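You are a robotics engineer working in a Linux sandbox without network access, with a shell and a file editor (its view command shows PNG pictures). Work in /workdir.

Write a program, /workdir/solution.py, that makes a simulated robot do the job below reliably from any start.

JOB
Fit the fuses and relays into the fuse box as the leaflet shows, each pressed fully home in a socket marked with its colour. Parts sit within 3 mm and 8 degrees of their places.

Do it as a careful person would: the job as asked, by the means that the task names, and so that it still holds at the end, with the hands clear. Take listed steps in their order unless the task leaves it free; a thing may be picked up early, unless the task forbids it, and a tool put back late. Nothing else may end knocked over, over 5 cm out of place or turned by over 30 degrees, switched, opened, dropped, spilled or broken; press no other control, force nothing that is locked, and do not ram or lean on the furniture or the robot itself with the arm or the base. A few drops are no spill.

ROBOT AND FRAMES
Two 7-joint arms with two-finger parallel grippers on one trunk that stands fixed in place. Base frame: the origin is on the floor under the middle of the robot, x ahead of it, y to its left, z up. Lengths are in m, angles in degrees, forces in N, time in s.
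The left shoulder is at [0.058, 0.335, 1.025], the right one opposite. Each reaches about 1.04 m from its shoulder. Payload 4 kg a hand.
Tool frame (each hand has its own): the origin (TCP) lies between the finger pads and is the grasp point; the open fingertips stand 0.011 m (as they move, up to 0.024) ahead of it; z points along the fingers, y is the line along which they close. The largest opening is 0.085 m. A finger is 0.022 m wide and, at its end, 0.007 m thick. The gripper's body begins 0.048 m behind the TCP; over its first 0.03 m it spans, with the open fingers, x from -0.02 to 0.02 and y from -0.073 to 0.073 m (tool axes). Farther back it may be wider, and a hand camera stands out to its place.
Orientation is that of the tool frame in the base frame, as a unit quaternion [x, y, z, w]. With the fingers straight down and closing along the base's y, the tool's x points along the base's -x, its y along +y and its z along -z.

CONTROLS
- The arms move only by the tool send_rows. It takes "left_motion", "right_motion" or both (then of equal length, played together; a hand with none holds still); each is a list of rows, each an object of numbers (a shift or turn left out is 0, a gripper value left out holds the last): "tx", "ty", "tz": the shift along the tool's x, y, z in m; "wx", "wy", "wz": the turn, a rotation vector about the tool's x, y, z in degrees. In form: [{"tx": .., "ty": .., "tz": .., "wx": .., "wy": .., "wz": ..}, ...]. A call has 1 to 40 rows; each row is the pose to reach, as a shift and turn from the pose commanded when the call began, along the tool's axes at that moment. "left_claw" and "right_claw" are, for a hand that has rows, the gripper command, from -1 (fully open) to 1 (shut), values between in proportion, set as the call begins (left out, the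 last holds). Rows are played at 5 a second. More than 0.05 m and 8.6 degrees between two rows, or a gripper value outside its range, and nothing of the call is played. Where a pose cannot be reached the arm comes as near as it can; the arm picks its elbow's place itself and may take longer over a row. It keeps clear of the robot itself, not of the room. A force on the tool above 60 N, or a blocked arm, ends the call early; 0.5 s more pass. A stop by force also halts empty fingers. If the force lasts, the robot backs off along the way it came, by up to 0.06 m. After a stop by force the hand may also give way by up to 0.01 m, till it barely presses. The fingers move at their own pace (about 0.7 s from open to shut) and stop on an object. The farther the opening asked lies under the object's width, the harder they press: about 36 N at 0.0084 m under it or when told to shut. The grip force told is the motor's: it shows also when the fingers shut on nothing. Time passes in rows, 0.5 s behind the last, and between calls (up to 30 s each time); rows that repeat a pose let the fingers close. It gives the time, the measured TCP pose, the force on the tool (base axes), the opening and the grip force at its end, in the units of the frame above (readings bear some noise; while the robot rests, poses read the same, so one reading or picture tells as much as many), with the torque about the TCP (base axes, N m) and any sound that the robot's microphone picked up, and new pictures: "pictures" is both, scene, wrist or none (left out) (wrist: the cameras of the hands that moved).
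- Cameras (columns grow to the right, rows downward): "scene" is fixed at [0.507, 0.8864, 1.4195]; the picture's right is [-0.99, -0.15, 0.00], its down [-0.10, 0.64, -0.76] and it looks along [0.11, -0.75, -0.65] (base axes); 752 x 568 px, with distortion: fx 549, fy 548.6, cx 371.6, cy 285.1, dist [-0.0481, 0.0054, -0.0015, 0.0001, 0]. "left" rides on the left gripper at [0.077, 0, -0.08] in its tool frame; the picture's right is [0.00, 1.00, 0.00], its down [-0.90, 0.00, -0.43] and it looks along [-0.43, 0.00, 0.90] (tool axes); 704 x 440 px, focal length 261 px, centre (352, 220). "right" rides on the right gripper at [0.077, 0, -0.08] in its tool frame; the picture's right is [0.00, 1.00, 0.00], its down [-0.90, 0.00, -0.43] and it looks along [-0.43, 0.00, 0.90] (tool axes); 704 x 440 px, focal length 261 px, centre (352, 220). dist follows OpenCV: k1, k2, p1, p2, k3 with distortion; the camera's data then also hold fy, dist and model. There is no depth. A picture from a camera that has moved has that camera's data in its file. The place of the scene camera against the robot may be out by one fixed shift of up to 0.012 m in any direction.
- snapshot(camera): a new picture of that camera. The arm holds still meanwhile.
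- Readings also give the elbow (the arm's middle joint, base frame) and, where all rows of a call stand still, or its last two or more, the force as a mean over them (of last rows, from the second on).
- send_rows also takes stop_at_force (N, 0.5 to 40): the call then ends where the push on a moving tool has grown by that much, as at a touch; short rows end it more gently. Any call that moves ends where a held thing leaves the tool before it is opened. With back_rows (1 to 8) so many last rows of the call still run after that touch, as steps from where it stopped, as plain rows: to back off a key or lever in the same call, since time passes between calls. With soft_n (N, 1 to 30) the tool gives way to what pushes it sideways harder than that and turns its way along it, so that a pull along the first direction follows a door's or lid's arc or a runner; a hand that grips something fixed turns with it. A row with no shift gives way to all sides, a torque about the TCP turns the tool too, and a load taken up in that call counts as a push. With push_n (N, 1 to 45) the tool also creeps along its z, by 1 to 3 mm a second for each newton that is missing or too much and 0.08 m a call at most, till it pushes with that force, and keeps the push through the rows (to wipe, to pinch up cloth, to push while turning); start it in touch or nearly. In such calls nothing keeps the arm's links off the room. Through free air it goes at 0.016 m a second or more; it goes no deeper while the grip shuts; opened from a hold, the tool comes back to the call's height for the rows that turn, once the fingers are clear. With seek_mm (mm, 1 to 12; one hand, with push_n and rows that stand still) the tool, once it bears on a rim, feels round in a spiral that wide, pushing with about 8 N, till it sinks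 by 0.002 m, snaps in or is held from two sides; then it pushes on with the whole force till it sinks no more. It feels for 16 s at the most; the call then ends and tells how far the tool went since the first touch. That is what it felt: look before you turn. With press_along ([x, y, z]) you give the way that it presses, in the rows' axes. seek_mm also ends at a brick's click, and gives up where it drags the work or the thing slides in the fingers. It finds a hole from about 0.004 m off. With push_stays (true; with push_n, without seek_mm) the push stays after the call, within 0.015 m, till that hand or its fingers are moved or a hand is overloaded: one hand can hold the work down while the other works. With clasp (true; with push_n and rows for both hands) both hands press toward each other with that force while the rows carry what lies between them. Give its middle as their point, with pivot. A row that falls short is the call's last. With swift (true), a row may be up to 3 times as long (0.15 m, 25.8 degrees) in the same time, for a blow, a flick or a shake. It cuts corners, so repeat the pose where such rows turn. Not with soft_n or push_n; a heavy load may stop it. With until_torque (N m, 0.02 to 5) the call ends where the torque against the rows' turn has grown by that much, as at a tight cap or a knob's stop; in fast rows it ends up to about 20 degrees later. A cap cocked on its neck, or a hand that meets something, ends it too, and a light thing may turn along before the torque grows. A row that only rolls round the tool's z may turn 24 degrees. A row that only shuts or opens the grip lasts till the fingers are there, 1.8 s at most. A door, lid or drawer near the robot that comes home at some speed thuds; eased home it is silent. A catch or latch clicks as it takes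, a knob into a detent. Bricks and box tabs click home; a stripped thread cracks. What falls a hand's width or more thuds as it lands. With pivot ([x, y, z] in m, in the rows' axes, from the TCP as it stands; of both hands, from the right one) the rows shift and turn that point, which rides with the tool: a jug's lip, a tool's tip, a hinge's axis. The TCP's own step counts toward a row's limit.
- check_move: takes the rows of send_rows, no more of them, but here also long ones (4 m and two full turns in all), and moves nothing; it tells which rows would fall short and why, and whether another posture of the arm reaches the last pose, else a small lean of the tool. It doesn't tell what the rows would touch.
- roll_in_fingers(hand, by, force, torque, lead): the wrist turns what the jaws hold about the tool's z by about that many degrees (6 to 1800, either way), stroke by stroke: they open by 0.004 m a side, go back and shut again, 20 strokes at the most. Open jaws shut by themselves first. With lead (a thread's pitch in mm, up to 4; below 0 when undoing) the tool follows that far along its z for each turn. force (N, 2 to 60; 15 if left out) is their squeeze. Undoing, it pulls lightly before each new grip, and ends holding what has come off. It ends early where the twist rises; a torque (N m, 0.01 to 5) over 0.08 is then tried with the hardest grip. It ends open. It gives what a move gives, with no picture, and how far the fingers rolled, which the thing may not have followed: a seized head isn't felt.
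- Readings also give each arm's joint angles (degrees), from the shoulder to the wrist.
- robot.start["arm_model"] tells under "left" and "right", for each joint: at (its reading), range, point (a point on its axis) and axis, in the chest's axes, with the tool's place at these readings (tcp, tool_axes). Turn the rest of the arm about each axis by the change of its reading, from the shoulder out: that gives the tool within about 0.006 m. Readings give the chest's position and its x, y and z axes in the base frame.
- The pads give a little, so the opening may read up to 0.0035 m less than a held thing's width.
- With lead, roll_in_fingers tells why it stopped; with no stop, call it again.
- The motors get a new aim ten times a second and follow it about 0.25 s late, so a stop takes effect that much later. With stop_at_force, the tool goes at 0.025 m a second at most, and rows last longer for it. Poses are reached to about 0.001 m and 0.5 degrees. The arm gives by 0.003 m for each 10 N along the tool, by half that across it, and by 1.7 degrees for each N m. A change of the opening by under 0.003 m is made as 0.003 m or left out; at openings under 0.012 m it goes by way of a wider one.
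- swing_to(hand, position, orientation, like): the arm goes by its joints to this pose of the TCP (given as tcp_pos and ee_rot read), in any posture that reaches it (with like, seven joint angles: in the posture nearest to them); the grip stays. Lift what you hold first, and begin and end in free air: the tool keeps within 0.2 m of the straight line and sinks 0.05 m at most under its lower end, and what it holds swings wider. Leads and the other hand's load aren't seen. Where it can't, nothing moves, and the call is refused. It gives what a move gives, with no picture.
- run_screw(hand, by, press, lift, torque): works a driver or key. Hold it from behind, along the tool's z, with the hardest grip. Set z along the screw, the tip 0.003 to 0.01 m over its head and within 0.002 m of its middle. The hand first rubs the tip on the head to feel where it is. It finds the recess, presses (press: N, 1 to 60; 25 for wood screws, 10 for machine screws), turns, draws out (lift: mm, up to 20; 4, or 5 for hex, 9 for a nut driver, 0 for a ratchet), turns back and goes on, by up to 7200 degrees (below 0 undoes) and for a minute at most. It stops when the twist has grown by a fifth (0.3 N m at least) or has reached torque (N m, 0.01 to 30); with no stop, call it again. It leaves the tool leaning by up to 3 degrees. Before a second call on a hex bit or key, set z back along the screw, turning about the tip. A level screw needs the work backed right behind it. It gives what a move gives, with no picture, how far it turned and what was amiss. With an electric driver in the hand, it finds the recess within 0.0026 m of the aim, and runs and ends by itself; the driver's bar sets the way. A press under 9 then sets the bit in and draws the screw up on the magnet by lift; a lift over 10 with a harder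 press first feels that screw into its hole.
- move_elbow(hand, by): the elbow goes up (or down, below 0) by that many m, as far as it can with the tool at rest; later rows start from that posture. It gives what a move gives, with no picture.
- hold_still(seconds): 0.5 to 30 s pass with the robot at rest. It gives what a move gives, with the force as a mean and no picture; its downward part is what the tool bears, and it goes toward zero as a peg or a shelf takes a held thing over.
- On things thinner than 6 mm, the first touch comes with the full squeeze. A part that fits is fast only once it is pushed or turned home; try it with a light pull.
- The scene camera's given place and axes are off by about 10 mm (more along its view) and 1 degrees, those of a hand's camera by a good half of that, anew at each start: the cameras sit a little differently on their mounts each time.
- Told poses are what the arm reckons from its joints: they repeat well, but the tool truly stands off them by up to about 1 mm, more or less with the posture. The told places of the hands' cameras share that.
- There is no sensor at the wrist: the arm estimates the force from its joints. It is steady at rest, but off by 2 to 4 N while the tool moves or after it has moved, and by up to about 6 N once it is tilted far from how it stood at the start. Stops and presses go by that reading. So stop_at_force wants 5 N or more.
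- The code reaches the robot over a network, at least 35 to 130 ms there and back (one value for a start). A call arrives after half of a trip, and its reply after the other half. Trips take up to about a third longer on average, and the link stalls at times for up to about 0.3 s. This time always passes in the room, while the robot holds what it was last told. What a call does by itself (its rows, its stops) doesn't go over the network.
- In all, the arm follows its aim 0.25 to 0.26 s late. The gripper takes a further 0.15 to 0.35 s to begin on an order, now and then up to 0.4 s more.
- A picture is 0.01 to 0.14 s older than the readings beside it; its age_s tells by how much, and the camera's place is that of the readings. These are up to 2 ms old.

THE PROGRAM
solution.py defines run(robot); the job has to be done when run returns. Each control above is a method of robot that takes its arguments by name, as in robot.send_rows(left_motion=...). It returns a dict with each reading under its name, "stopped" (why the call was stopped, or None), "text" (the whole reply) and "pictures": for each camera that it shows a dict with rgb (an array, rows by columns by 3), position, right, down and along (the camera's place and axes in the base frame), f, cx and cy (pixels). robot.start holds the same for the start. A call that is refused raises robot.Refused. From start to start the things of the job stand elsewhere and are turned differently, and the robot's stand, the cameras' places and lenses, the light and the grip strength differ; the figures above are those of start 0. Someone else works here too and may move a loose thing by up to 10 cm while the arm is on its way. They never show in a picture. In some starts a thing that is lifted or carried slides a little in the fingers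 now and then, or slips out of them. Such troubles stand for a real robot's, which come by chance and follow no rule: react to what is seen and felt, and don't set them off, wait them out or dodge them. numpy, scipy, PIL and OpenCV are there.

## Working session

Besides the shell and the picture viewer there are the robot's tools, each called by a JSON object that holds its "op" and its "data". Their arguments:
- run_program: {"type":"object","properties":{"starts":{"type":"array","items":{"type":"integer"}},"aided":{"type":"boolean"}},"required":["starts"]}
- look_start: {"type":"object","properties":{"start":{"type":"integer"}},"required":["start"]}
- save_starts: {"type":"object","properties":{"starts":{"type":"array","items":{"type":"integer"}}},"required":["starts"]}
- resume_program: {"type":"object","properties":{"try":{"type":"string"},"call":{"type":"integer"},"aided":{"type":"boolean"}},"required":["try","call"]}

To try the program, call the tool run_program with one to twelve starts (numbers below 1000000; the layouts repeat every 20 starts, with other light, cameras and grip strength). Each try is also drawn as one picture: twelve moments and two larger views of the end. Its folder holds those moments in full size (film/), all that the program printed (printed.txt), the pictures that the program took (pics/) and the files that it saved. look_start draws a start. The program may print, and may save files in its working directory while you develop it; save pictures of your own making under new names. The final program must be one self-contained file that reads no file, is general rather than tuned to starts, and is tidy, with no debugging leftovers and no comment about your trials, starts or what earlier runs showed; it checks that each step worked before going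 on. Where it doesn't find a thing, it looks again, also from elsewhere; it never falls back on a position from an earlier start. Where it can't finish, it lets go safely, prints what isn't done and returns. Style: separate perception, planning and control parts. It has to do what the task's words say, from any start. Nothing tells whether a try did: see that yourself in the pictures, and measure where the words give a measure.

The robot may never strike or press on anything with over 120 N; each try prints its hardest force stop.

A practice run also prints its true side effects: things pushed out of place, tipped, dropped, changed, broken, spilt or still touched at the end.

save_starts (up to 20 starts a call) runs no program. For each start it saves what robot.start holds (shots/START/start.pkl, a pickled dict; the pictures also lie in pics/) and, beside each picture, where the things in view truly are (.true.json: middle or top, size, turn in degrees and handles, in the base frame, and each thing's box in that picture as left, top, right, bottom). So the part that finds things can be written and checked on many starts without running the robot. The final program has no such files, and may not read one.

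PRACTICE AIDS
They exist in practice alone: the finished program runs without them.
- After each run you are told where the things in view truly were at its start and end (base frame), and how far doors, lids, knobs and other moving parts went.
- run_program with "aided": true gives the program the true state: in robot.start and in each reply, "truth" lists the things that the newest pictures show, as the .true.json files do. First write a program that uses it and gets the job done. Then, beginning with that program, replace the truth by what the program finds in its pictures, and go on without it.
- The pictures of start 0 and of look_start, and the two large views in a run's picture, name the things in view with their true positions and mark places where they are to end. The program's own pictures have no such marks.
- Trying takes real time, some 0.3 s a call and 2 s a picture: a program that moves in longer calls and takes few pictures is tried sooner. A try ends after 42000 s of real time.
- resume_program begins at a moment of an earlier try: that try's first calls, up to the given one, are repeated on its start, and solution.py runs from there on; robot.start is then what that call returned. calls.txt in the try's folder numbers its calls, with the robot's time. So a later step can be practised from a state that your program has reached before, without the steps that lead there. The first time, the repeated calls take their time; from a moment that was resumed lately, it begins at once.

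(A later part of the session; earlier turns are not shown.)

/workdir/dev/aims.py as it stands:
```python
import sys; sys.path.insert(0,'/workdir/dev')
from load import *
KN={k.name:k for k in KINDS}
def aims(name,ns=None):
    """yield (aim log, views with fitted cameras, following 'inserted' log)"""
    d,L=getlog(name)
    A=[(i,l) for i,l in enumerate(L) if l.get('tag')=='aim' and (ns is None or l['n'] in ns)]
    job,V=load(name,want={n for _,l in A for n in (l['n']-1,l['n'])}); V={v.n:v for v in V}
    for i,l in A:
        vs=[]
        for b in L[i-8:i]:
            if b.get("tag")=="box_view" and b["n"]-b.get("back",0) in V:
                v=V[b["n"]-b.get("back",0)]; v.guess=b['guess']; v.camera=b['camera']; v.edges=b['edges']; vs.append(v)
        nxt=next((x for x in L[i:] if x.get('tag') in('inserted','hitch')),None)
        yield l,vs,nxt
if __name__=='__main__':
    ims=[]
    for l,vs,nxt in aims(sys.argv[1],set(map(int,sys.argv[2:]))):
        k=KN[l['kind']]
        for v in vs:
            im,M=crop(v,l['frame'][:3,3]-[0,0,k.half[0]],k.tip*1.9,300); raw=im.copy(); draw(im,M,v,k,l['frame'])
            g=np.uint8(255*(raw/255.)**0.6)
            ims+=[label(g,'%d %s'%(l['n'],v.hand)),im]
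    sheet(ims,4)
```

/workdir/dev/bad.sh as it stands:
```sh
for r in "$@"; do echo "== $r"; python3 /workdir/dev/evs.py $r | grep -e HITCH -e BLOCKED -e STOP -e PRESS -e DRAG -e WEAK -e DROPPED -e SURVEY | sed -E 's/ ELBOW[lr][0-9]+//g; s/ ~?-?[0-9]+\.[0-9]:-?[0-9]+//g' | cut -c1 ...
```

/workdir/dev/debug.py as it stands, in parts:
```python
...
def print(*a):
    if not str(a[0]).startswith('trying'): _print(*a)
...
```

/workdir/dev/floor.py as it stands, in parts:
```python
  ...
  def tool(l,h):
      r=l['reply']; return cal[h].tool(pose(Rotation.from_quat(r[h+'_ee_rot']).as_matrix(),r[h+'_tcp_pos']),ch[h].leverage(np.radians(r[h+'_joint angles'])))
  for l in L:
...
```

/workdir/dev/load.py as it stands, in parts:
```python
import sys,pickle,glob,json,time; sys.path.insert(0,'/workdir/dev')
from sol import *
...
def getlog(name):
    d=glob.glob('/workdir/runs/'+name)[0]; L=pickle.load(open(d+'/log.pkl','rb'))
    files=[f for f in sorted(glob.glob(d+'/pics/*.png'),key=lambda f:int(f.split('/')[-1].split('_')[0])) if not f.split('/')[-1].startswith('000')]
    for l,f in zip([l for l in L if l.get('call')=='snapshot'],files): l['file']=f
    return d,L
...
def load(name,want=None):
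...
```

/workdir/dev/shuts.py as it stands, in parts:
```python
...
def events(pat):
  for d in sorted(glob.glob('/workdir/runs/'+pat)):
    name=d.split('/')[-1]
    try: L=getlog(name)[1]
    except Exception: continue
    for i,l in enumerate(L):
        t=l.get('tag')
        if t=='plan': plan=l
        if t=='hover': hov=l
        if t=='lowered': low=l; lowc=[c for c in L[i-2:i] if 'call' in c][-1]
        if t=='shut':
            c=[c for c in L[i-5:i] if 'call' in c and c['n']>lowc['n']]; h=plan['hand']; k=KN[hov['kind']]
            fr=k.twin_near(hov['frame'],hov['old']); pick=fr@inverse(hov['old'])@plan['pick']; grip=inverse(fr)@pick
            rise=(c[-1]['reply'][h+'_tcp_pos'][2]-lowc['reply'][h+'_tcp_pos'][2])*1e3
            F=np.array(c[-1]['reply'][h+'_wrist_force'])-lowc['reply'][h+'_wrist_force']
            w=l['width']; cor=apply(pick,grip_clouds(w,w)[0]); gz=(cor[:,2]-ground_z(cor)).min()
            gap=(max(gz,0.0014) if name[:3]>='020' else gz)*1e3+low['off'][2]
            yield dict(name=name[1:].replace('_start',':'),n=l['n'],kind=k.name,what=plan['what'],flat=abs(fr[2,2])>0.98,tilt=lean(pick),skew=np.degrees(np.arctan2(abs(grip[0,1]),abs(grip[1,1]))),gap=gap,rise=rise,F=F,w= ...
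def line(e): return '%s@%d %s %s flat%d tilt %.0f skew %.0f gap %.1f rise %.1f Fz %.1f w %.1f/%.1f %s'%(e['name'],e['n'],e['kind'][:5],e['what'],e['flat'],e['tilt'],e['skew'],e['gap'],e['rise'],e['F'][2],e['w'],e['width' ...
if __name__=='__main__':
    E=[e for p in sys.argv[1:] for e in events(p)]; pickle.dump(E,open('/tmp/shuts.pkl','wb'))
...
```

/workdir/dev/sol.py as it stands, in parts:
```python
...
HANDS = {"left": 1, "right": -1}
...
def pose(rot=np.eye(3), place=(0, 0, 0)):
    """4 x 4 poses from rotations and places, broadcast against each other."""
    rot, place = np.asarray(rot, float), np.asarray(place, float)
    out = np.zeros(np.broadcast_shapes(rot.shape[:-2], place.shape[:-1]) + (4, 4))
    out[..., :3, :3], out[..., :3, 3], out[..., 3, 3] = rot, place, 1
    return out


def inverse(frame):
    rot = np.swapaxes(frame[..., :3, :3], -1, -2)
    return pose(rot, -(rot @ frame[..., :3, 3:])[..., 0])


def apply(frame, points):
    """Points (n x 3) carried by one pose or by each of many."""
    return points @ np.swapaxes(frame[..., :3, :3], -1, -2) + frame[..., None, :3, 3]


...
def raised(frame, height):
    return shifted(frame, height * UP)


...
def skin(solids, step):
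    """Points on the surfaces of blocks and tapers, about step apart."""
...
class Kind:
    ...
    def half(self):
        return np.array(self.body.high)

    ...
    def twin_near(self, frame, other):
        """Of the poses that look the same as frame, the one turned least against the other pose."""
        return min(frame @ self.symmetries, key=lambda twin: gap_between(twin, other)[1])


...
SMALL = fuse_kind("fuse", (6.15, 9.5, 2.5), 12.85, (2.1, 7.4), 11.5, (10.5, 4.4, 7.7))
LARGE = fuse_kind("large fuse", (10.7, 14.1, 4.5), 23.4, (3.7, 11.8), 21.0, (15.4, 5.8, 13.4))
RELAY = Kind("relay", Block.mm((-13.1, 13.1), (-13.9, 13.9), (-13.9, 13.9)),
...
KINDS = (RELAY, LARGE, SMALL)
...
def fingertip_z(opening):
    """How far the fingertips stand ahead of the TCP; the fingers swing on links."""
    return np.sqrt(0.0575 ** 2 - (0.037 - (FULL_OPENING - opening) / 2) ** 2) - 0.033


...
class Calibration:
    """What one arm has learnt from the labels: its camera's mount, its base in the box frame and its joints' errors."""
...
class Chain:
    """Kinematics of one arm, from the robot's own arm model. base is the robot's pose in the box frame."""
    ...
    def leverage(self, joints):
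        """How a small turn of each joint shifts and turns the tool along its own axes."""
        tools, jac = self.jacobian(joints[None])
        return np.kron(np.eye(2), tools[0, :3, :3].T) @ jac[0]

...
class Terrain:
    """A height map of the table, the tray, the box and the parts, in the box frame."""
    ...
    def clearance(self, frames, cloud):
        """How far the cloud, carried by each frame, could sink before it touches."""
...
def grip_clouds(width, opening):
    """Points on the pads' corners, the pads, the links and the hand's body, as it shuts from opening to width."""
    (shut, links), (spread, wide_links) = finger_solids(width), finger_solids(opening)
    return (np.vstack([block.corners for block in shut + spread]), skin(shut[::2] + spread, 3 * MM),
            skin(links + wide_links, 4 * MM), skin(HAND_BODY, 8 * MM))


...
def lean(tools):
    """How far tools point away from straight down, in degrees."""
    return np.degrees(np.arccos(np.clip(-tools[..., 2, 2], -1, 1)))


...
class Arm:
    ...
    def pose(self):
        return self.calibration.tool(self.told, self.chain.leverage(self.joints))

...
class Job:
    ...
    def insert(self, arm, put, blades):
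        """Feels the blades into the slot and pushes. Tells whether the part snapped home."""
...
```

```bash
cd /workdir && export OMP_NUM_THREADS=1 OPENBLAS_NUM_THREADS=1; cat > dev/bite.py <<'E'
"""true overlap of the pads on the part at each take, against the outcome"""
import sys; sys.path.insert(0,'/workdir/dev')
from load import *
KN={k.name:k for k in KINDS}; T=Terrain()
def events(pat):
  for d in sorted(glob.glob('/workdir/runs/'+pat)):
    name=d.split('/')[-1]
    try: L=getlog(name)[1]
    except Exception: continue
    cal={}; ch={h:Chain(L[0]['reply'],h,np.eye(4)) for h in HANDS}
    def tool(l,h):
      r=l['reply']; return cal[h].tool(pose(Rotation.from_quat(r[h+'_ee_rot']).as_matrix(),r[h+'_tcp_pos']),ch[h].leverage(np.radians(r[h+'_joint angles'])))
    for i,l in enumerate(L):
        t=l.get('tag')
        if t=='learn': c=cal[l['hand']]=Calibration(l['guessed']); c.state=l['state']
        if t=='plan': plan=l
        if t=='hover': hov=l
        if t=='lowered': lowc=[c for c in L[i-2:i] if 'call' in c][-1]; tl=tool(lowc,plan['hand'])
        if t=='shut':
            c=[c for c in L[i-5:i] if 'call' in c and c['n']>lowc['n']]; h=plan['hand']; k=KN[hov['kind']]
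            fr=k.twin_near(hov['frame'],hov['old']); w=l['width']; g=inverse(fr)@raised(tl,-0.0008)
            S=skin([k.body,*k.blades],k.half[2]/3.5); cl=(inverse(fr)@hov['frame']@np.eye(4))[:3,:3]; P=apply(inverse(g),S)
            pick=fr@inverse(hov['old'])@plan['pick']; y=S@(inverse(fr)@pick)[:3,1]
            cov=[];bite=[]
            for F in(P[y>y.max()-.0005],P[y<y.min()+.0005]):
                m=np.minimum(0.011-np.abs(F[:,0]),fingertip_z(w)-F[:,2]); cov.append(np.clip(m/0.0015,0,1).mean()); bite.append(m.max()*1e3)
            rise=(c[-1]['reply'][h+'_tcp_pos'][2]-lowc['reply'][h+'_tcp_pos'][2])*1e3
            gap=T.clearance(tl[None],grip_clouds(w,w)[0])[0]*1e3
            yield dict(name=name[1:].replace('_start',':'),n=l['n'],kind=k.name,what=plan['what'],flat=abs(fr[2,2])>0.98,tilt=lean(tl),skew=np.degrees(np.arctan2(abs(g[0,1]),abs(g[1,1]))),gap=gap,rise=rise,w=l['opening']*1e3,width=w*1e3,cov=min(cov),bite=min(bite),bad=rise>2.4 or l['opening']<min(w,2*k.half[1])-0.002)
def line(e): return '%s@%d %s %s tilt %.0f skew %.0f gap %.1f rise %.1f w %.1f/%.1f cov %.2f bite %.1f %s'%(e['name'],e['n'],e['kind'][:5],e['what'],e['tilt'],e['skew'],e['gap'],e['rise'],e['w'],e['width'],e['cov'],e['bite'],'BAD'*bool(e['bad']))
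if __name__=='__main__':
    E=[e for p in sys.argv[1:] for e in events(p)]; pickle.dump(E,open('/tmp/bite.pkl','wb'))
    for kind in('fuse','large fuse'):
      for sk in(0,1):
        G=sorted([e for e in E if e['kind']==kind and e['flat'] and (e['skew']>10)==sk],key=lambda e:e['bite'])
        print('==',kind,'skew' if sk else 'square',len(G),'bite pct',np.percentile([e['bite'] for e in G],[5,25,50,75]).round(1),'cov',np.percentile([e['cov'] for e in G],[5,25,50,75]).round(2).tolist())
        print('  by bite:',' '.join('%.1f%s'%(e['bite'],'X'*bool(e['bad'])) for e in G[:45]))
        for e in G:
            if e['bad']: print('  ',line(e))
E
python3 dev/bite.py '014_*' '018_*' '020_*'
```

```text
== fuse square 347 bite pct [2.6 3.2 3.6 4. ] cov [0.14, 0.22, 0.29, 0.42]
  by bite: 0.2X 0.8X 0.8X 1.0X 1.4X 1.5X 1.5 1.6X 1.9 2.3 2.3 2.4 2.4 2.4 2.4 2.4 2.5 2.6 2.6 2.6 2.6 2.6 2.6 2.7 2.7 2.7 2.7 2.7 2.7 2.7 2.7 2.8 2.8 2.8 2.8 2.8 2.8 2.8 2.8X 2.8 2.8 2.8 2.9 2.9 2.9
   20:216@972 fuse move tilt 0 skew 0 gap 5.5 rise -0.2 w 0.0/19.0 cov 0.01 bite 0.2 BAD
   20:207@881 fuse move tilt 6 skew 0 gap 4.8 rise 0.5 w 0.0/19.0 cov 0.02 bite 0.8 BAD
   20:207@751 fuse move tilt 0 skew 0 gap 5.0 rise 0.2 w 0.0/19.0 cov 0.07 bite 0.8 BAD
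   20:216@999 fuse move tilt 0 skew 0 gap 4.6 rise 0.5 w 0.0/19.0 cov 0.10 bite 1.0 BAD
   20:207@855 fuse move tilt 0 skew 0 gap 4.3 rise 1.1 w 0.0/19.0 cov 0.16 bite 1.4 BAD
   20:208@784 fuse move tilt 0 skew 0 gap 4.2 rise 1.3 w 0.0/19.0 cov 0.18 bite 1.5 BAD
   20:200@956 fuse move tilt 0 skew 0 gap 4.1 rise 1.1 w 0.0/19.0 cov 0.21 bite 1.6 BAD
   20:207@829 fuse move tilt 0 skew 0 gap 2.9 rise 2.5 w 0.0/19.0 cov 0.43 bite 2.8 BAD
   14:0@1221 fuse fit tilt 60 skew 0 gap 0.6 rise 0.0 w 0.0/19.0 cov 0.29 bite 3.6 BAD
   18:101@866 fuse fit tilt 60 skew 0 gap 0.4 rise 147.9 w 0.0/19.0 cov 0.32 bite 3.7 BAD
== fuse skew 52 bite pct [1.4 2.  2.2 3.1] cov [0.48, 0.64, 0.7, 0.84]
  by bite: 0.5 1.3X 1.3 1.5 1.6X 1.6 1.6 1.7 1.7X 1.8 1.9X 1.9 1.9X 2.0 2.0 2.0 2.0 2.0 2.1 2.1X 2.1 2.1 2.1 2.2 2.2 2.2X 2.2 2.3X 2.4 2.5 2.5 2.5 2.6 2.6 2.8 2.9X 3.1 3.1 3.1 3.1 3.2 3.2 3.3 3.3 3.3
   20:202@126 fuse move tilt 20 skew 45 gap 1.8 rise 3.6 w 0.0/25.4 cov 0.49 bite 1.3 BAD
   20:207@129 fuse move tilt 20 skew 45 gap 1.6 rise 3.0 w 0.0/25.4 cov 0.48 bite 1.6 BAD
   20:214@936 fuse move tilt 10 skew 45 gap 1.3 rise 5.4 w 0.0/25.4 cov 0.63 bite 1.7 BAD
   20:200@984 fuse move tilt 0 skew 75 gap 1.8 rise 8.4 w 5.1/22.7 cov 0.62 bite 1.9 BAD
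   20:207@103 fuse move tilt 20 skew 45 gap 1.1 rise 4.4 w 0.0/25.4 cov 0.58 bite 1.9 BAD
   18:110@850 fuse move tilt 40 skew 45 gap 0.6 rise 0.4 w 0.0/25.4 cov 0.48 bite 2.1 BAD
   20:202@809 fuse move tilt 0 skew 60 gap 1.5 rise 0.4 w 4.7/24.9 cov 0.68 bite 2.2 BAD
   20:202@152 fuse move tilt 20 skew 45 gap 0.8 rise 4.7 w 0.0/25.4 cov 0.62 bite 2.3 BAD
   20:216@643 fuse move tilt 0 skew 75 gap 0.8 rise 4.4 w 0.0/22.7 cov 0.80 bite 2.9 BAD
== large fuse square 178 bite pct [5.6 6.3 6.7 7.9] cov [0.27, 0.34, 0.39, 0.64]
  by bite: 4.3 5.1 5.2 5.2 5.3 5.4 5.5 5.6 5.6 5.6 5.8 5.8 5.8 5.8 5.8 5.8 5.9 5.9 5.9 5.9 5.9 5.9 5.9 5.9 6.0 6.0 6.0 6.0 6.0 6.0 6.1 6.1 6.1 6.1 6.2 6.2 6.2 6.2 6.2 6.2 6.3 6.3 6.3 6.3 6.3
== large fuse skew 25 bite pct [1.7 2.  3.  4.1] cov [0.57, 0.66, 0.81, 0.93]
  by bite: 1.5 1.6 1.9X 1.9 1.9 2.0 2.0 2.4X 2.7X 2.9 2.9 3.0 3.0 3.2 3.6 3.7 3.9 4.0 4.1 4.4 5.4 5.5 5.8 5.9 6.0
   20:207@439 large move tilt 10 skew 75 gap 0.8 rise 6.7 w 22.4/39.6 cov 0.82 bite 1.9 BAD
   14:2@593 large move tilt 10 skew 75 gap 0.1 rise 8.3 w 23.7/39.6 cov 0.90 bite 2.4 BAD
   18:105@325 large move tilt 10 skew 75 gap -0.3 rise 9.4 w 23.5/39.6 cov 0.93 bite 2.7 BAD
```

```bash
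cd /workdir && export OMP_NUM_THREADS=1 OPENBLAS_NUM_THREADS=1; python3 - <<'E'
import sys; sys.path.insert(0,'/workdir/dev')
from load import *
for d in sorted(glob.glob('/workdir/runs/01[48]_*')+glob.glob('/workdir/runs/020*')):
    L=pickle.load(open(d+'/log.pkl','rb'))
    for i,l in enumerate(L):
        if l.get('tag')=='plan': h=l['hand']; what=l['what']
        if l.get('tag')=='lowered':
            o=[c for c in L[i-2:i] if 'call' in c][-1]['reply'][h+'_opening']; nx=[c for c in L[i+1:i+8] if c.get('tag') in('shut','hitch')]
            if what!='drag' and nx and (nx[0]['tag']=='hitch' or o-nx[0]['width']<0.006): print(d[-8:],l['n'],'open %.1f'%(o*1e3),l['off'].round(1),{k:(round(v*1e3,1) if k!='why' else v) for k,v in nx[0].items() if k in('opening','width','why')})
E
bash dev/bad.sh 020_start202 020_start204 020_start207 020_start208 020_start213 020_start214 020_start216 | grep -v 'could not be taken' | cut -c1-330
```

```text
_start14 2023 open 26.7 [0.5 1.1 2.5] {'why': 'the fingers met something beside the red fuse'}
4_start2 962 open 26.5 [-0.2  0.4  8.9] {'why': 'the fingers met something beside the yellow fuse'}
start105 375 open 36.1 [ 0.3 -0.3  3.6] {'why': 'the fingers met something beside the red large fuse'}
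start107 118 open 36.3 [ 1.1  0.3 27. ] {'why': 'the fingers met something beside the purple relay'}
start107 137 open 35.6 [-0.2 -0.3 26.2] {'why': 'the fingers met something beside the purple relay'}
start107 156 open 35.2 [-0.3 -0.4 26.7] {'why': 'the fingers met something beside the purple relay'}
start107 177 open 36.1 [ 0.2 -0.6 26.1] {'why': 'the fingers met something beside the purple relay'}
start107 198 open 35.6 [ 0.4  1.3 26.3] {'why': 'the fingers met something beside the purple relay'}
start107 225 open 35.6 [ 0.7 -0.7 25. ] {'why': 'the fingers met something beside the purple relay'}
start107 247 open 36.1 [ 0.3  0.8 25.7] {'why': 'the fingers met something beside the purple relay'}
start107 268 open 36.1 [ 0.1 -0.1 25.7] {'why': 'the fingers met something beside the purple relay'}
start107 287 open 36.3 [ 0.3  0.1 27.8] {'why': 'the fingers met something beside the purple relay'}
start107 305 open 35.6 [-0.6 -0.9 26.6] {'why': 'the fingers met something beside the purple relay'}
start107 323 open 36.3 [ 0.3  1.3 24.6] {'why': 'the fingers met something beside the purple relay'}
start107 341 open 36.3 [ 0.1 -1.3 23.5] {'why': 'the fingers met something beside the purple relay'}
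start107 359 open 35.6 [-0.4  0.4 24.7] {'why': 'the fingers met something beside the purple relay'}
start107 377 open 36.1 [ 0.4  0.2 26.4] {'why': 'the fingers met something beside the purple relay'}
start107 398 open 35.2 [-0.5  0.7 36.2] {'why': 'the fingers met something beside the purple relay'}
start118 667 open 24.0 [-0.   0.   0.6] {'opening': 18.9, 'width': np.float64(19.0)}
start118 836 open 21.9 [0.4 0.5 1.3] {'opening': 19.2, 'width': np.float64(19.0)}
== 020_start202
 SURVEY@92:18 
92 DRAG green fuse l (116 77 -8)[h-60 t25 up>h-60 t25 up] hov0.81 0.5mm 0d low z0.6 drag(12.5 -19.6 0.9) SURVEY@117:18 
186 DRAG blue large fuse r (109 -91 -4)[h45 t25 up>h45 t25 up] hov0.75 0.8mm 1d low z0.1 drag(17.8 16.4 0.5) SURVEY@211:18 
211 DRAG blue large fuse r (114 -71 -4)[h45 t25 up>h45 t25 up] hov0.75 0.8mm 0d low z0.1 drag(17.6 17.2 0.4) SURVEY@236:18 
424 FIT grey relay r (-70 -405 -3)[h36 t60 up>h0 t30 dn] hov0.75 2.3mm 1d low z-0.3 w28.0/27.8 tug4.8 STOP@439 HITCH@439 the left arm did not get where it was sent (stopped in row 1 (right ha SURVEY@455:15 
529 FIT red large fuse r (-125 -342 -14)[h106 t48 up>h90 t42 dn] hov0.80 0.5mm 1d low z0.7 w28.0/28.2 tug5.8 STOP@542 HITCH@542 the right arm did not get where it was sent (stopped in row 6 (right h SURVEY@558:14 
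558 FIT red large fuse r (-124 -304 -18)[h85 t60 up>h90 t30 dn] hov0.68 0.3mm 0d low z0.3 w28.0/28.2 tug5.0 STOP@571 HITCH@571 the right arm did not get where it was sent (stopped in row 6 (right h SURVEY@587:14 
== 020_start204
 SURVEY@94:18 
365 FIT orange large fuse r (-134 -291 -14)[h6 t42 up>h90 t48 dn] hov0.35 20.7mm 91d HITCH@371 the orange large fuse is not where it was seen SURVEY@388:13 
== 020_start207
 SURVEY@94:18 
== 020_start208
 SURVEY@86:18 
103 DRAG yellow fuse l (84 166 -8)[h-15 t25 up>h-15 t25 up] hov0.78 0.4mm 0d low z0.9 drag(23.3 -4.7 1.7) SURVEY@128:18 
479 MOVE blue large fuse l (-119 77 -13)[h160 t18 up>h-0 t18 up] hov0.67 0.6mm 0d low z0.4 w28.0/28.2 tug4.8 STOP@495 HITCH@495 the left arm did not get where it was sent (stopped in row 23 (left ha SURVEY@513:11 
646 FIT green fuse l (-138 348 -18)[h-30 t60 up>h-90 t30 dn] hov0.79 1.0mm 0d low z0.2 w19.3/19.0 tug5.1 l140 r194 aim@667 0.55 (-0.1 0.1 -0.3)(0.0 0.0 0.0) BLOCKED miss(1.9 0.5 5.8) tug4.9 l142 r193 aim@678 0.60 (0.0 0.0 0.2)(-0.0 -0.0 -0.0)* IN miss(0.4 0.3 0.2) l185 r194 seat -0.4 0.49 
896 FIT tan fuse l (84 280 -18)[h-0 t60 up>h-90 t30 dn] hov0.79 1.0mm 1d low z-0.6 w19.3/19.0 tug4.7 l146 r155 aim@914 0.63 (-0.5 0.1 -0.5)(-0.0 -0.1 0.0) BLOCKED miss(0.9 0.1 5.2) tug5.4 l145 r157 aim@925 0.66 (0.2 0.1 0.1)(0.0 -0.1 0.0)* IN miss(0.4 -0.4 -0.1) l211 r181 seat 0.4 0.74 
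== 020_start213
 SURVEY@90:18 
308 FIT red large fuse r (-131 -472 -23)[h60 t60 up>h90 t30 dn] hov0.69 0.9mm 0d low z0.2 w28.0/28.2 tug4.9 STOP@321 HITCH@321 the right arm did not get where it was sent (stopped in row 9 (right h SURVEY@337:14 
== 020_start214
 SURVEY@94:18 
412 MOVE blue large fuse r (-8 -402 -16)[h-150 t0 up>h-90 t0 dn] hov0.74 0.8mm 1d low z-0.1 w34.4/34.1 tug5.3 STOP@425 HITCH@425 the right arm did not get where it was sent (stopped in row 19 (right  SURVEY@442:11 
598 FIT red fuse l (33 446 -21)[h18 t54 up>h-90 t36 dn] hov0.75 1.5mm 2d low z-0.3 w19.3/19.0 tug4.7 l116 r177 aim@617 0.57 (-0.7 0.1 -0.8)(0.0 -0.3 0.0) BLOCKED miss(0.8 0.2 5.0) tug5.2 l110 r177 aim@629 0.64 (0.1 0.2 -0.0)(-0.0 -0.2 0.0)* IN miss(0.8 0.1 0.0) l179 r197 seat 0.2 0.61 
642 FIT blue fuse l (72 348 -18)[h24 t60 up>h-90 t30 dn] hov0.83 1.3mm 1d low z0.2 w19.3/19.0 tug4.6 l87 r157 aim@660 0.64 (0.2 0.3 -0.9)(0.0 -0.1 0.0) BLOCKED miss(1.3 -0.2 5.7) tug4.6 l87 r159 aim@672 0.66 (0.1 0.1 0.0)(0.0 -0.1 0.0)* IN miss(0.7 -0.2 -0.0) l155 r141 seat -0.1 0.60 
802 DRAG tan fuse l (-152 407 -8)[h-15 t25 up>h-15 t25 up] hov0.81 1.1mm 0d low z0.3 drag(21.6 -5.5 0.6) SURVEY@824:3 
1003 FIT red fuse l (60 167 -15)[h-60 t48 up>h-90 t42 dn] hov0.75 0.2mm 0d low z0.3 w19.3/19.0 tug2.0 l75 r158 aim@1021 0.59 (-0.8 0.1 1.5)(0.0 0.0 0.0) BLOCKED miss(1.9 2.0 -3.2) tug5.1 l85 r157 aim@1039 0.57 (-2.8 0.1 -1.3)(0.0 -0.1 0.0) BLOCKED miss(-0.0 0.3 -0.0) tug5.3 l75 r158 aim@1057 0.46 (0.1 0.2 0.0)(0.0 -0.1 -0.0) BLO
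== 020_start216
 SURVEY@92:18 
219 MOVE grey relay l (-133 -6 -14)[h-170 t7 dn>h31 t0 dn] hov0.30 12.3mm 94d HITCH@227 the grey relay is not where it was seen SURVEY@243:15 
295 DRAG red large fuse r (97 -445 -9)[h-15 t25 up>h-15 t25 up] hov0.86 1.3mm 0d low z-0.2 drag(24.5 -6.7 -0.3) SURVEY@321:14 
449 DRAG blue large fuse r (-149 -398 -4)[h60 t25 up>h60 t25 up] hov0.81 0.5mm 1d low z0.7 drag(12.3 18.7 0.7) SURVEY@471:11 
813 FIT yellow fuse l (-133 213 -18)[h-60 t60 up>h-90 t30 dn] hov0.85 2.7mm 3d low z0.2 w19.2/19.0 tug4.6 l158 r128 aim@834 0.62 (-0.3 0.2 3.7)(-0.0 0.1 -0.0) HITCH@834 the yellow fuse has moved too far in the fingers lai z0.5 SURVEY@857:4 
```

```bash
cd /workdir && export OMP_NUM_THREADS=1 OPENBLAS_NUM_THREADS=1; python3 dev/evs.py 020_start214 1000 1150 | cut -c1-1500; python3 dev/show.py 020_start214 1008 1036 | grep -v -e learn -e box_view -e check | cut -c1-220; grep -h -o 'stopped in row [0-9]* ([a-z ]*): [a-z ]*' runs/020*/calls.txt | sed 's/row [0-9]*//' | sort | uniq -c; python3 dev/aims.py 020_start214 1021 1039 1057 1075 | cut -c1-200
```

```text
 SURVEY@1003:1 
1003 FIT red fuse l (60 167 -15)[h-60 t48 up>h-90 t42 dn] hov0.75 0.2mm 0d low z0.3 w19.3/19.0 tug2.0 l75 r158 aim@1021 0.59 (-0.8 0.1 1.5)(0.0 0.0 0.0) 5.3:4 6.9:6 6.6:12 7.0:18 7.2:23 10.8:24 10.8:27 10.9:34 11.0:39 11.0:41 11.0:50 BLOCKED miss(1.9 2.0 -3.2) tug5.1 l85 r157 aim@1039 0.57 (-2.8 0.1 -1.3)(0.0 -0.1 0.0) 6.8:1 8.4:5 8.5:10 8.5:15 8.5:21 8.4:26 8.4:31 8.4:36 8.4:42 8.5:47 8.5:51 BLOCKED miss(-0.0 0.3 -0.0) tug5.3 l75 r158 aim@1057 0.46 (0.1 0.2 0.0)(0.0 -0.1 -0.0) 8.0:-0 10.4:2 10.4:8 10.5:13 10.4:19 10.4:24 10.4:29 10.4:33 10.5:41 10.4:42 10.5:48 BLOCKED miss(0.6 1.1 -0.8) tug4.2 l72 r156 aim@1075 0.46 (0.1 0.0 0.3)(0.0 -0.0 0.0) 6.6:0 8.4:4 8.4:10 8.4:15 8.4:20 8.4:27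 8.4:32 8.3:38 8.4:43 8.4:49 BLOCKED miss(2.1 0.2 -0.7) tug4.8 HITCH@1090 the red fuse did not go into its socket lai z8.4 ELBOWl51 SURVEY@1116:1 
1116 FIT red fuse l (56 175 -16)[h-61 t54 up>h-90 t36 dn] ELBOWl60 hov0.76 0.1mm 1d low z0.5 w19.3/19.0 tug5.1 l77 r155 aim@1135 0.61 (-0.4 0.0 0.2)(-0.0 -0.3 0.0) 3.5:4 ~4.0:6 4.2:11 8.3:10* IN miss(0.6 0.2 0.6) l171 r157 seat 0.3 0.75 ELBOWr67
1008 send_ l 6 t 1386.2 [749.3 136.3 807.9] F [-1.2 -2.2  0.2] w 27.2 q [-12  61 -22  77 -51  31 107] {'left_claw': 0.37}  
1009 snap left
   # hover {'kind': 'fuse', 'colour': 'red', 'old': 'T[ 67.7 153.4 -36.5]', 'frame': 'T[ 67.8 153.6 -36.5]', 'share': np.float64(0.7545), 'moved': '[0.2 0.1]', 'paint': '(0.80950594+0.018840542j)'}
1010 send_ l 3 t 1387.8 [749.6 136.2 793.4] F [-0.8 -2.5  1.9] w 27.2 q [-12  63 -23  77 -51  30 109] {'left_claw': 0.37}  
1011 send_ l 6 t 1389.6 [749.8 136.5 770.2] F [-1.6 -2.2  1.4] w 27.2 q [-13  66 -24  77 -52  28 111] {'stop_at_force': 10}  
   # lowered {'off': '[ 0.5 -0.1  0.3]', 'force': '[-1.6 -2.2  1.4]'}
1012 send_ l 3 t 1391.4 [749.6 136.5 769.4] F [-0.5 -2.9  1.6] w 19.3 q [-13  66 -24  77 -52  27 112] {'left_claw': 1.0}  
   # shut {'opening': 0.0193, 'width': np.float64(0.019)}
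1013 send_ l 3 t 1392.7 [748.6 136.5 771.4] F [-0.6 -2.3 -6.9] w 19.3 q [-13  65 -24  77 -52  27 111] {}  
   # note {'text': 'tug2.0'}
1014 send_ l 4 t 1394.1 [749.3 136.5 814.4] F [-1.3 -1.9  1.4] w 19.3 q [-12  61 -23  78 -50  30 107] {}  
1016 send_ l 23 t 1399.5 [638.8  93.  858.8] F [-1.2 -2.6  0.2] w 19.3 q [  9  53  13  76 -60  67 -59] {}  
1017 send_ l 4 t 1400.9 [638.6  93.  826. ] F [-1.3 -1.9 -0.1] w 19.3 q [  9  55  12  78 -61  64 -56] {}  
1019 send_ r 18 t 1405.8 [637.8  -0.1 846.3] F [ 0.9 -2.8 -1.7] w 84.8 q [-23  83 -72  75  17  40  78] {'right_claw': -1.0}  
1020 snap left
1021 snap right
   # held {'scores': '[17.1  7.9 16.5  8.8 14.  15.1  9.7 18.1]', 'shares': '[0.6 0.5 0.6 0.5 0.6 0.6 0.5 0.6]', 'slid': '[0. 0. 0. 0. 0. 0. 0. 0.]', 'swung': '[ 0.   0.   3.7  5.4 11.  16.8 30.2 26.7]'}
   # aim {'kind': 'fuse', 'guess': 'T[-50.4 100.5  27.7]', 'frame': 'T[-50.4  99.   28.5]', 'share': np.float64(0.5927), 'tool': 'T[-50.5 123.3  43.1]', 'told': 'T[-50.6 123.4  43. ]', 'hand': 'left', 'opening': 0.0193}
1022 send_ l 2 t 1407.2 [638.1  94.5 820. ] F [-2.  -1.4  1. ] w 19.3 q [  9  56  12  77 -61  64 -56] {}  
1023 send_ l 2 t 1408.3 [637.9  93.8 819.2] F [-1.7 -0.2  0.2] w 19.3 q [  9  56  12  77 -61  64 -55] {}  
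1024 send_ l 4 t 1409.7 [638.5  92.1 813.9] F [-1.3 -4.1  4.5] w 19.3 q [  9  57  11  77 -61  64 -54] {}  
   # push {'sunk': np.float64(0.0053), 'force': '[ 0.4 -3.9  4.3]', 'off': '[ 0.6 -1.7 -5.3]', 'turn': np.float64(0.4234), 'snapped': 'False', 'sway': 0.0}
1025 send_ l 3 t 1410.9 [638.7  91.1 812.3] F [-2.  -4.7  6.2] w 19.3 q [  9  57  11  77 -62  64 -54] {}  
   # push {'sunk': np.float64(0.0069), 'force': '[-0.3 -4.5  6. ]', 'off': '[ 0.8 -2.7 -6.9]', 'turn': np.float64(0.5939), 'snapped': 'False', 'sway': 0.0}
1026 send_ l 3 t 1412.1 [638.7  90.9 812.6] F [-3.9 -0.9 12.5] w 19.3 q [  9  57  12  77 -61  64 -55] {}  
   # push {'sunk': np.float64(0.0066), 'force': '[-2.2 -0.7 12.3]', 'off': '[ 0.8 -2.9 -6.6]', 'turn': np.float64(0.1976), 'snapped': 'False', 'sway': 0.0}
1027 send_ l 3 t 1413.4 [638.8  90.9 812.2] F [-5.   0.2 17.7] w 19.3 q [  9  57  11  77 -61  64 -55] {}  
   # push {'sunk': np.float64(0.007), 'force': '[-3.3  0.4 17.5]', 'off': '[ 0.9 -2.9 -7. ]', 'turn': np.float64(0.2563), 'snapped': 'False', 'sway': 0.0}
1028 send_ l 3 t 1414.6 [638.7  91.  812. ] F [-5.3  1.3 23.2] w 19.3 q [  9  57  11  78 -62  63 -54] {}  
   # push {'sunk': np.float64(0.0072), 'force': '[-3.6  1.5 23. ]', 'off': '[ 0.8 -2.8 -7.2]', 'turn': np.float64(0.7605), 'snapped': 'False', 'sway': 0.0}
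1029 send_ l 3 t 1415.8 [638.6  94.7 808.4] F [-2.8  1.6 23.7] w 19.3 q [  9  57  12  77 -61  63 -55] {}  
   # push {'sunk': np.float64(0.0108), 'force': '[-1.1  1.8 23.5]', 'off': '[  0.7   0.9 -10.8]', 'turn': np.float64(0.2799), 'snapped': 'False', 'sway': 0.0}
1030 send_ l 3 t 1417.0 [638.6  94.7 808.4] F [-1.4  0.6 27.6] w 19.3 q [  9  57  12  77 -61  63 -55] {}  
   # push {'sunk': np.float64(0.0108), 'force': '[ 0.3  0.8 27.4]', 'off': '[  0.7   0.9 -10.8]', 'turn': np.float64(0.627), 'snapped': 'False', 'sway': 0.0}
1031 send_ l 3 t 1418.3 [638.7  95.2 808.3] F [-2.9  0.9 34.5] w 19.3 q [  8  57  11  77 -61  64 -54] {}  
   # push {'sunk': np.float64(0.0109), 'force': '[-1.2  1.1 34.3]', 'off': '[  0.8   1.4 -10.9]', 'turn': np.float64(0.4451), 'snapped': 'False', 'sway': 0.0}
1032 send_ l 3 t 1419.5 [639.   95.4 808.2] F [-8.1  2.3 39.1] w 19.3 q [  8  57  11  77 -61  64 -54] {}  
   # push {'sunk': np.float64(0.011), 'force': '[-6.4  2.5 38.9]', 'off': '[  1.1   1.6 -11. ]', 'turn': np.float64(0.3423), 'snapped': 'False', 'sway': 0.0}
1033 send_ l 3 t 1420.7 [639.1  95.4 808.2] F [ 1.5  0.1 41.6] w 19.3 q [  8  57  11  77 -61  64 -54] {}  
   # push {'sunk': np.float64(0.011), 'force': '[ 3.2  0.3 41.4]', 'off': '[  1.2   1.6 -11. ]', 'turn': np.float64(0.1989), 'snapped': 'False', 'sway': 0.0}
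1034 send_ l 3 t 1422.0 [639.2  95.5 808.2] F [-4.7  3.6 50.2] w 19.3 q [  8  58  11  76 -61  64 -54] {}  
   # push {'sunk': np.float64(0.011), 'force': '[-3.   3.8 50. ]', 'off': '[  1.3   1.7 -11. ]', 'turn': np.float64(0.4119), 'snapped': 'False', 'sway': 0.0}
1035 send_ l 4 t 1423.4 [640.2  96.2 808. ] F [-2.2 -3.5 -0.1] w 19.3 q [  8  57  11  77 -61  64 -54] {}  
   # inserted {'socket': 'red fuse (step 5)', 'entered': 'False', 'snapped': 'False', 'miss': '[ 1.9  2.  -3.2]', 'lean': np.float64(42.0813), 'opening': 0.0193}
1036 send_ l 3 t 1424.6 [640.   95.2 813.1] F [-2.6 -3.1 -1.3] w 19.3 q [  8  57  11  77 -61  64 -55] {}  
   # note {'text': 'tug5.1'}
```

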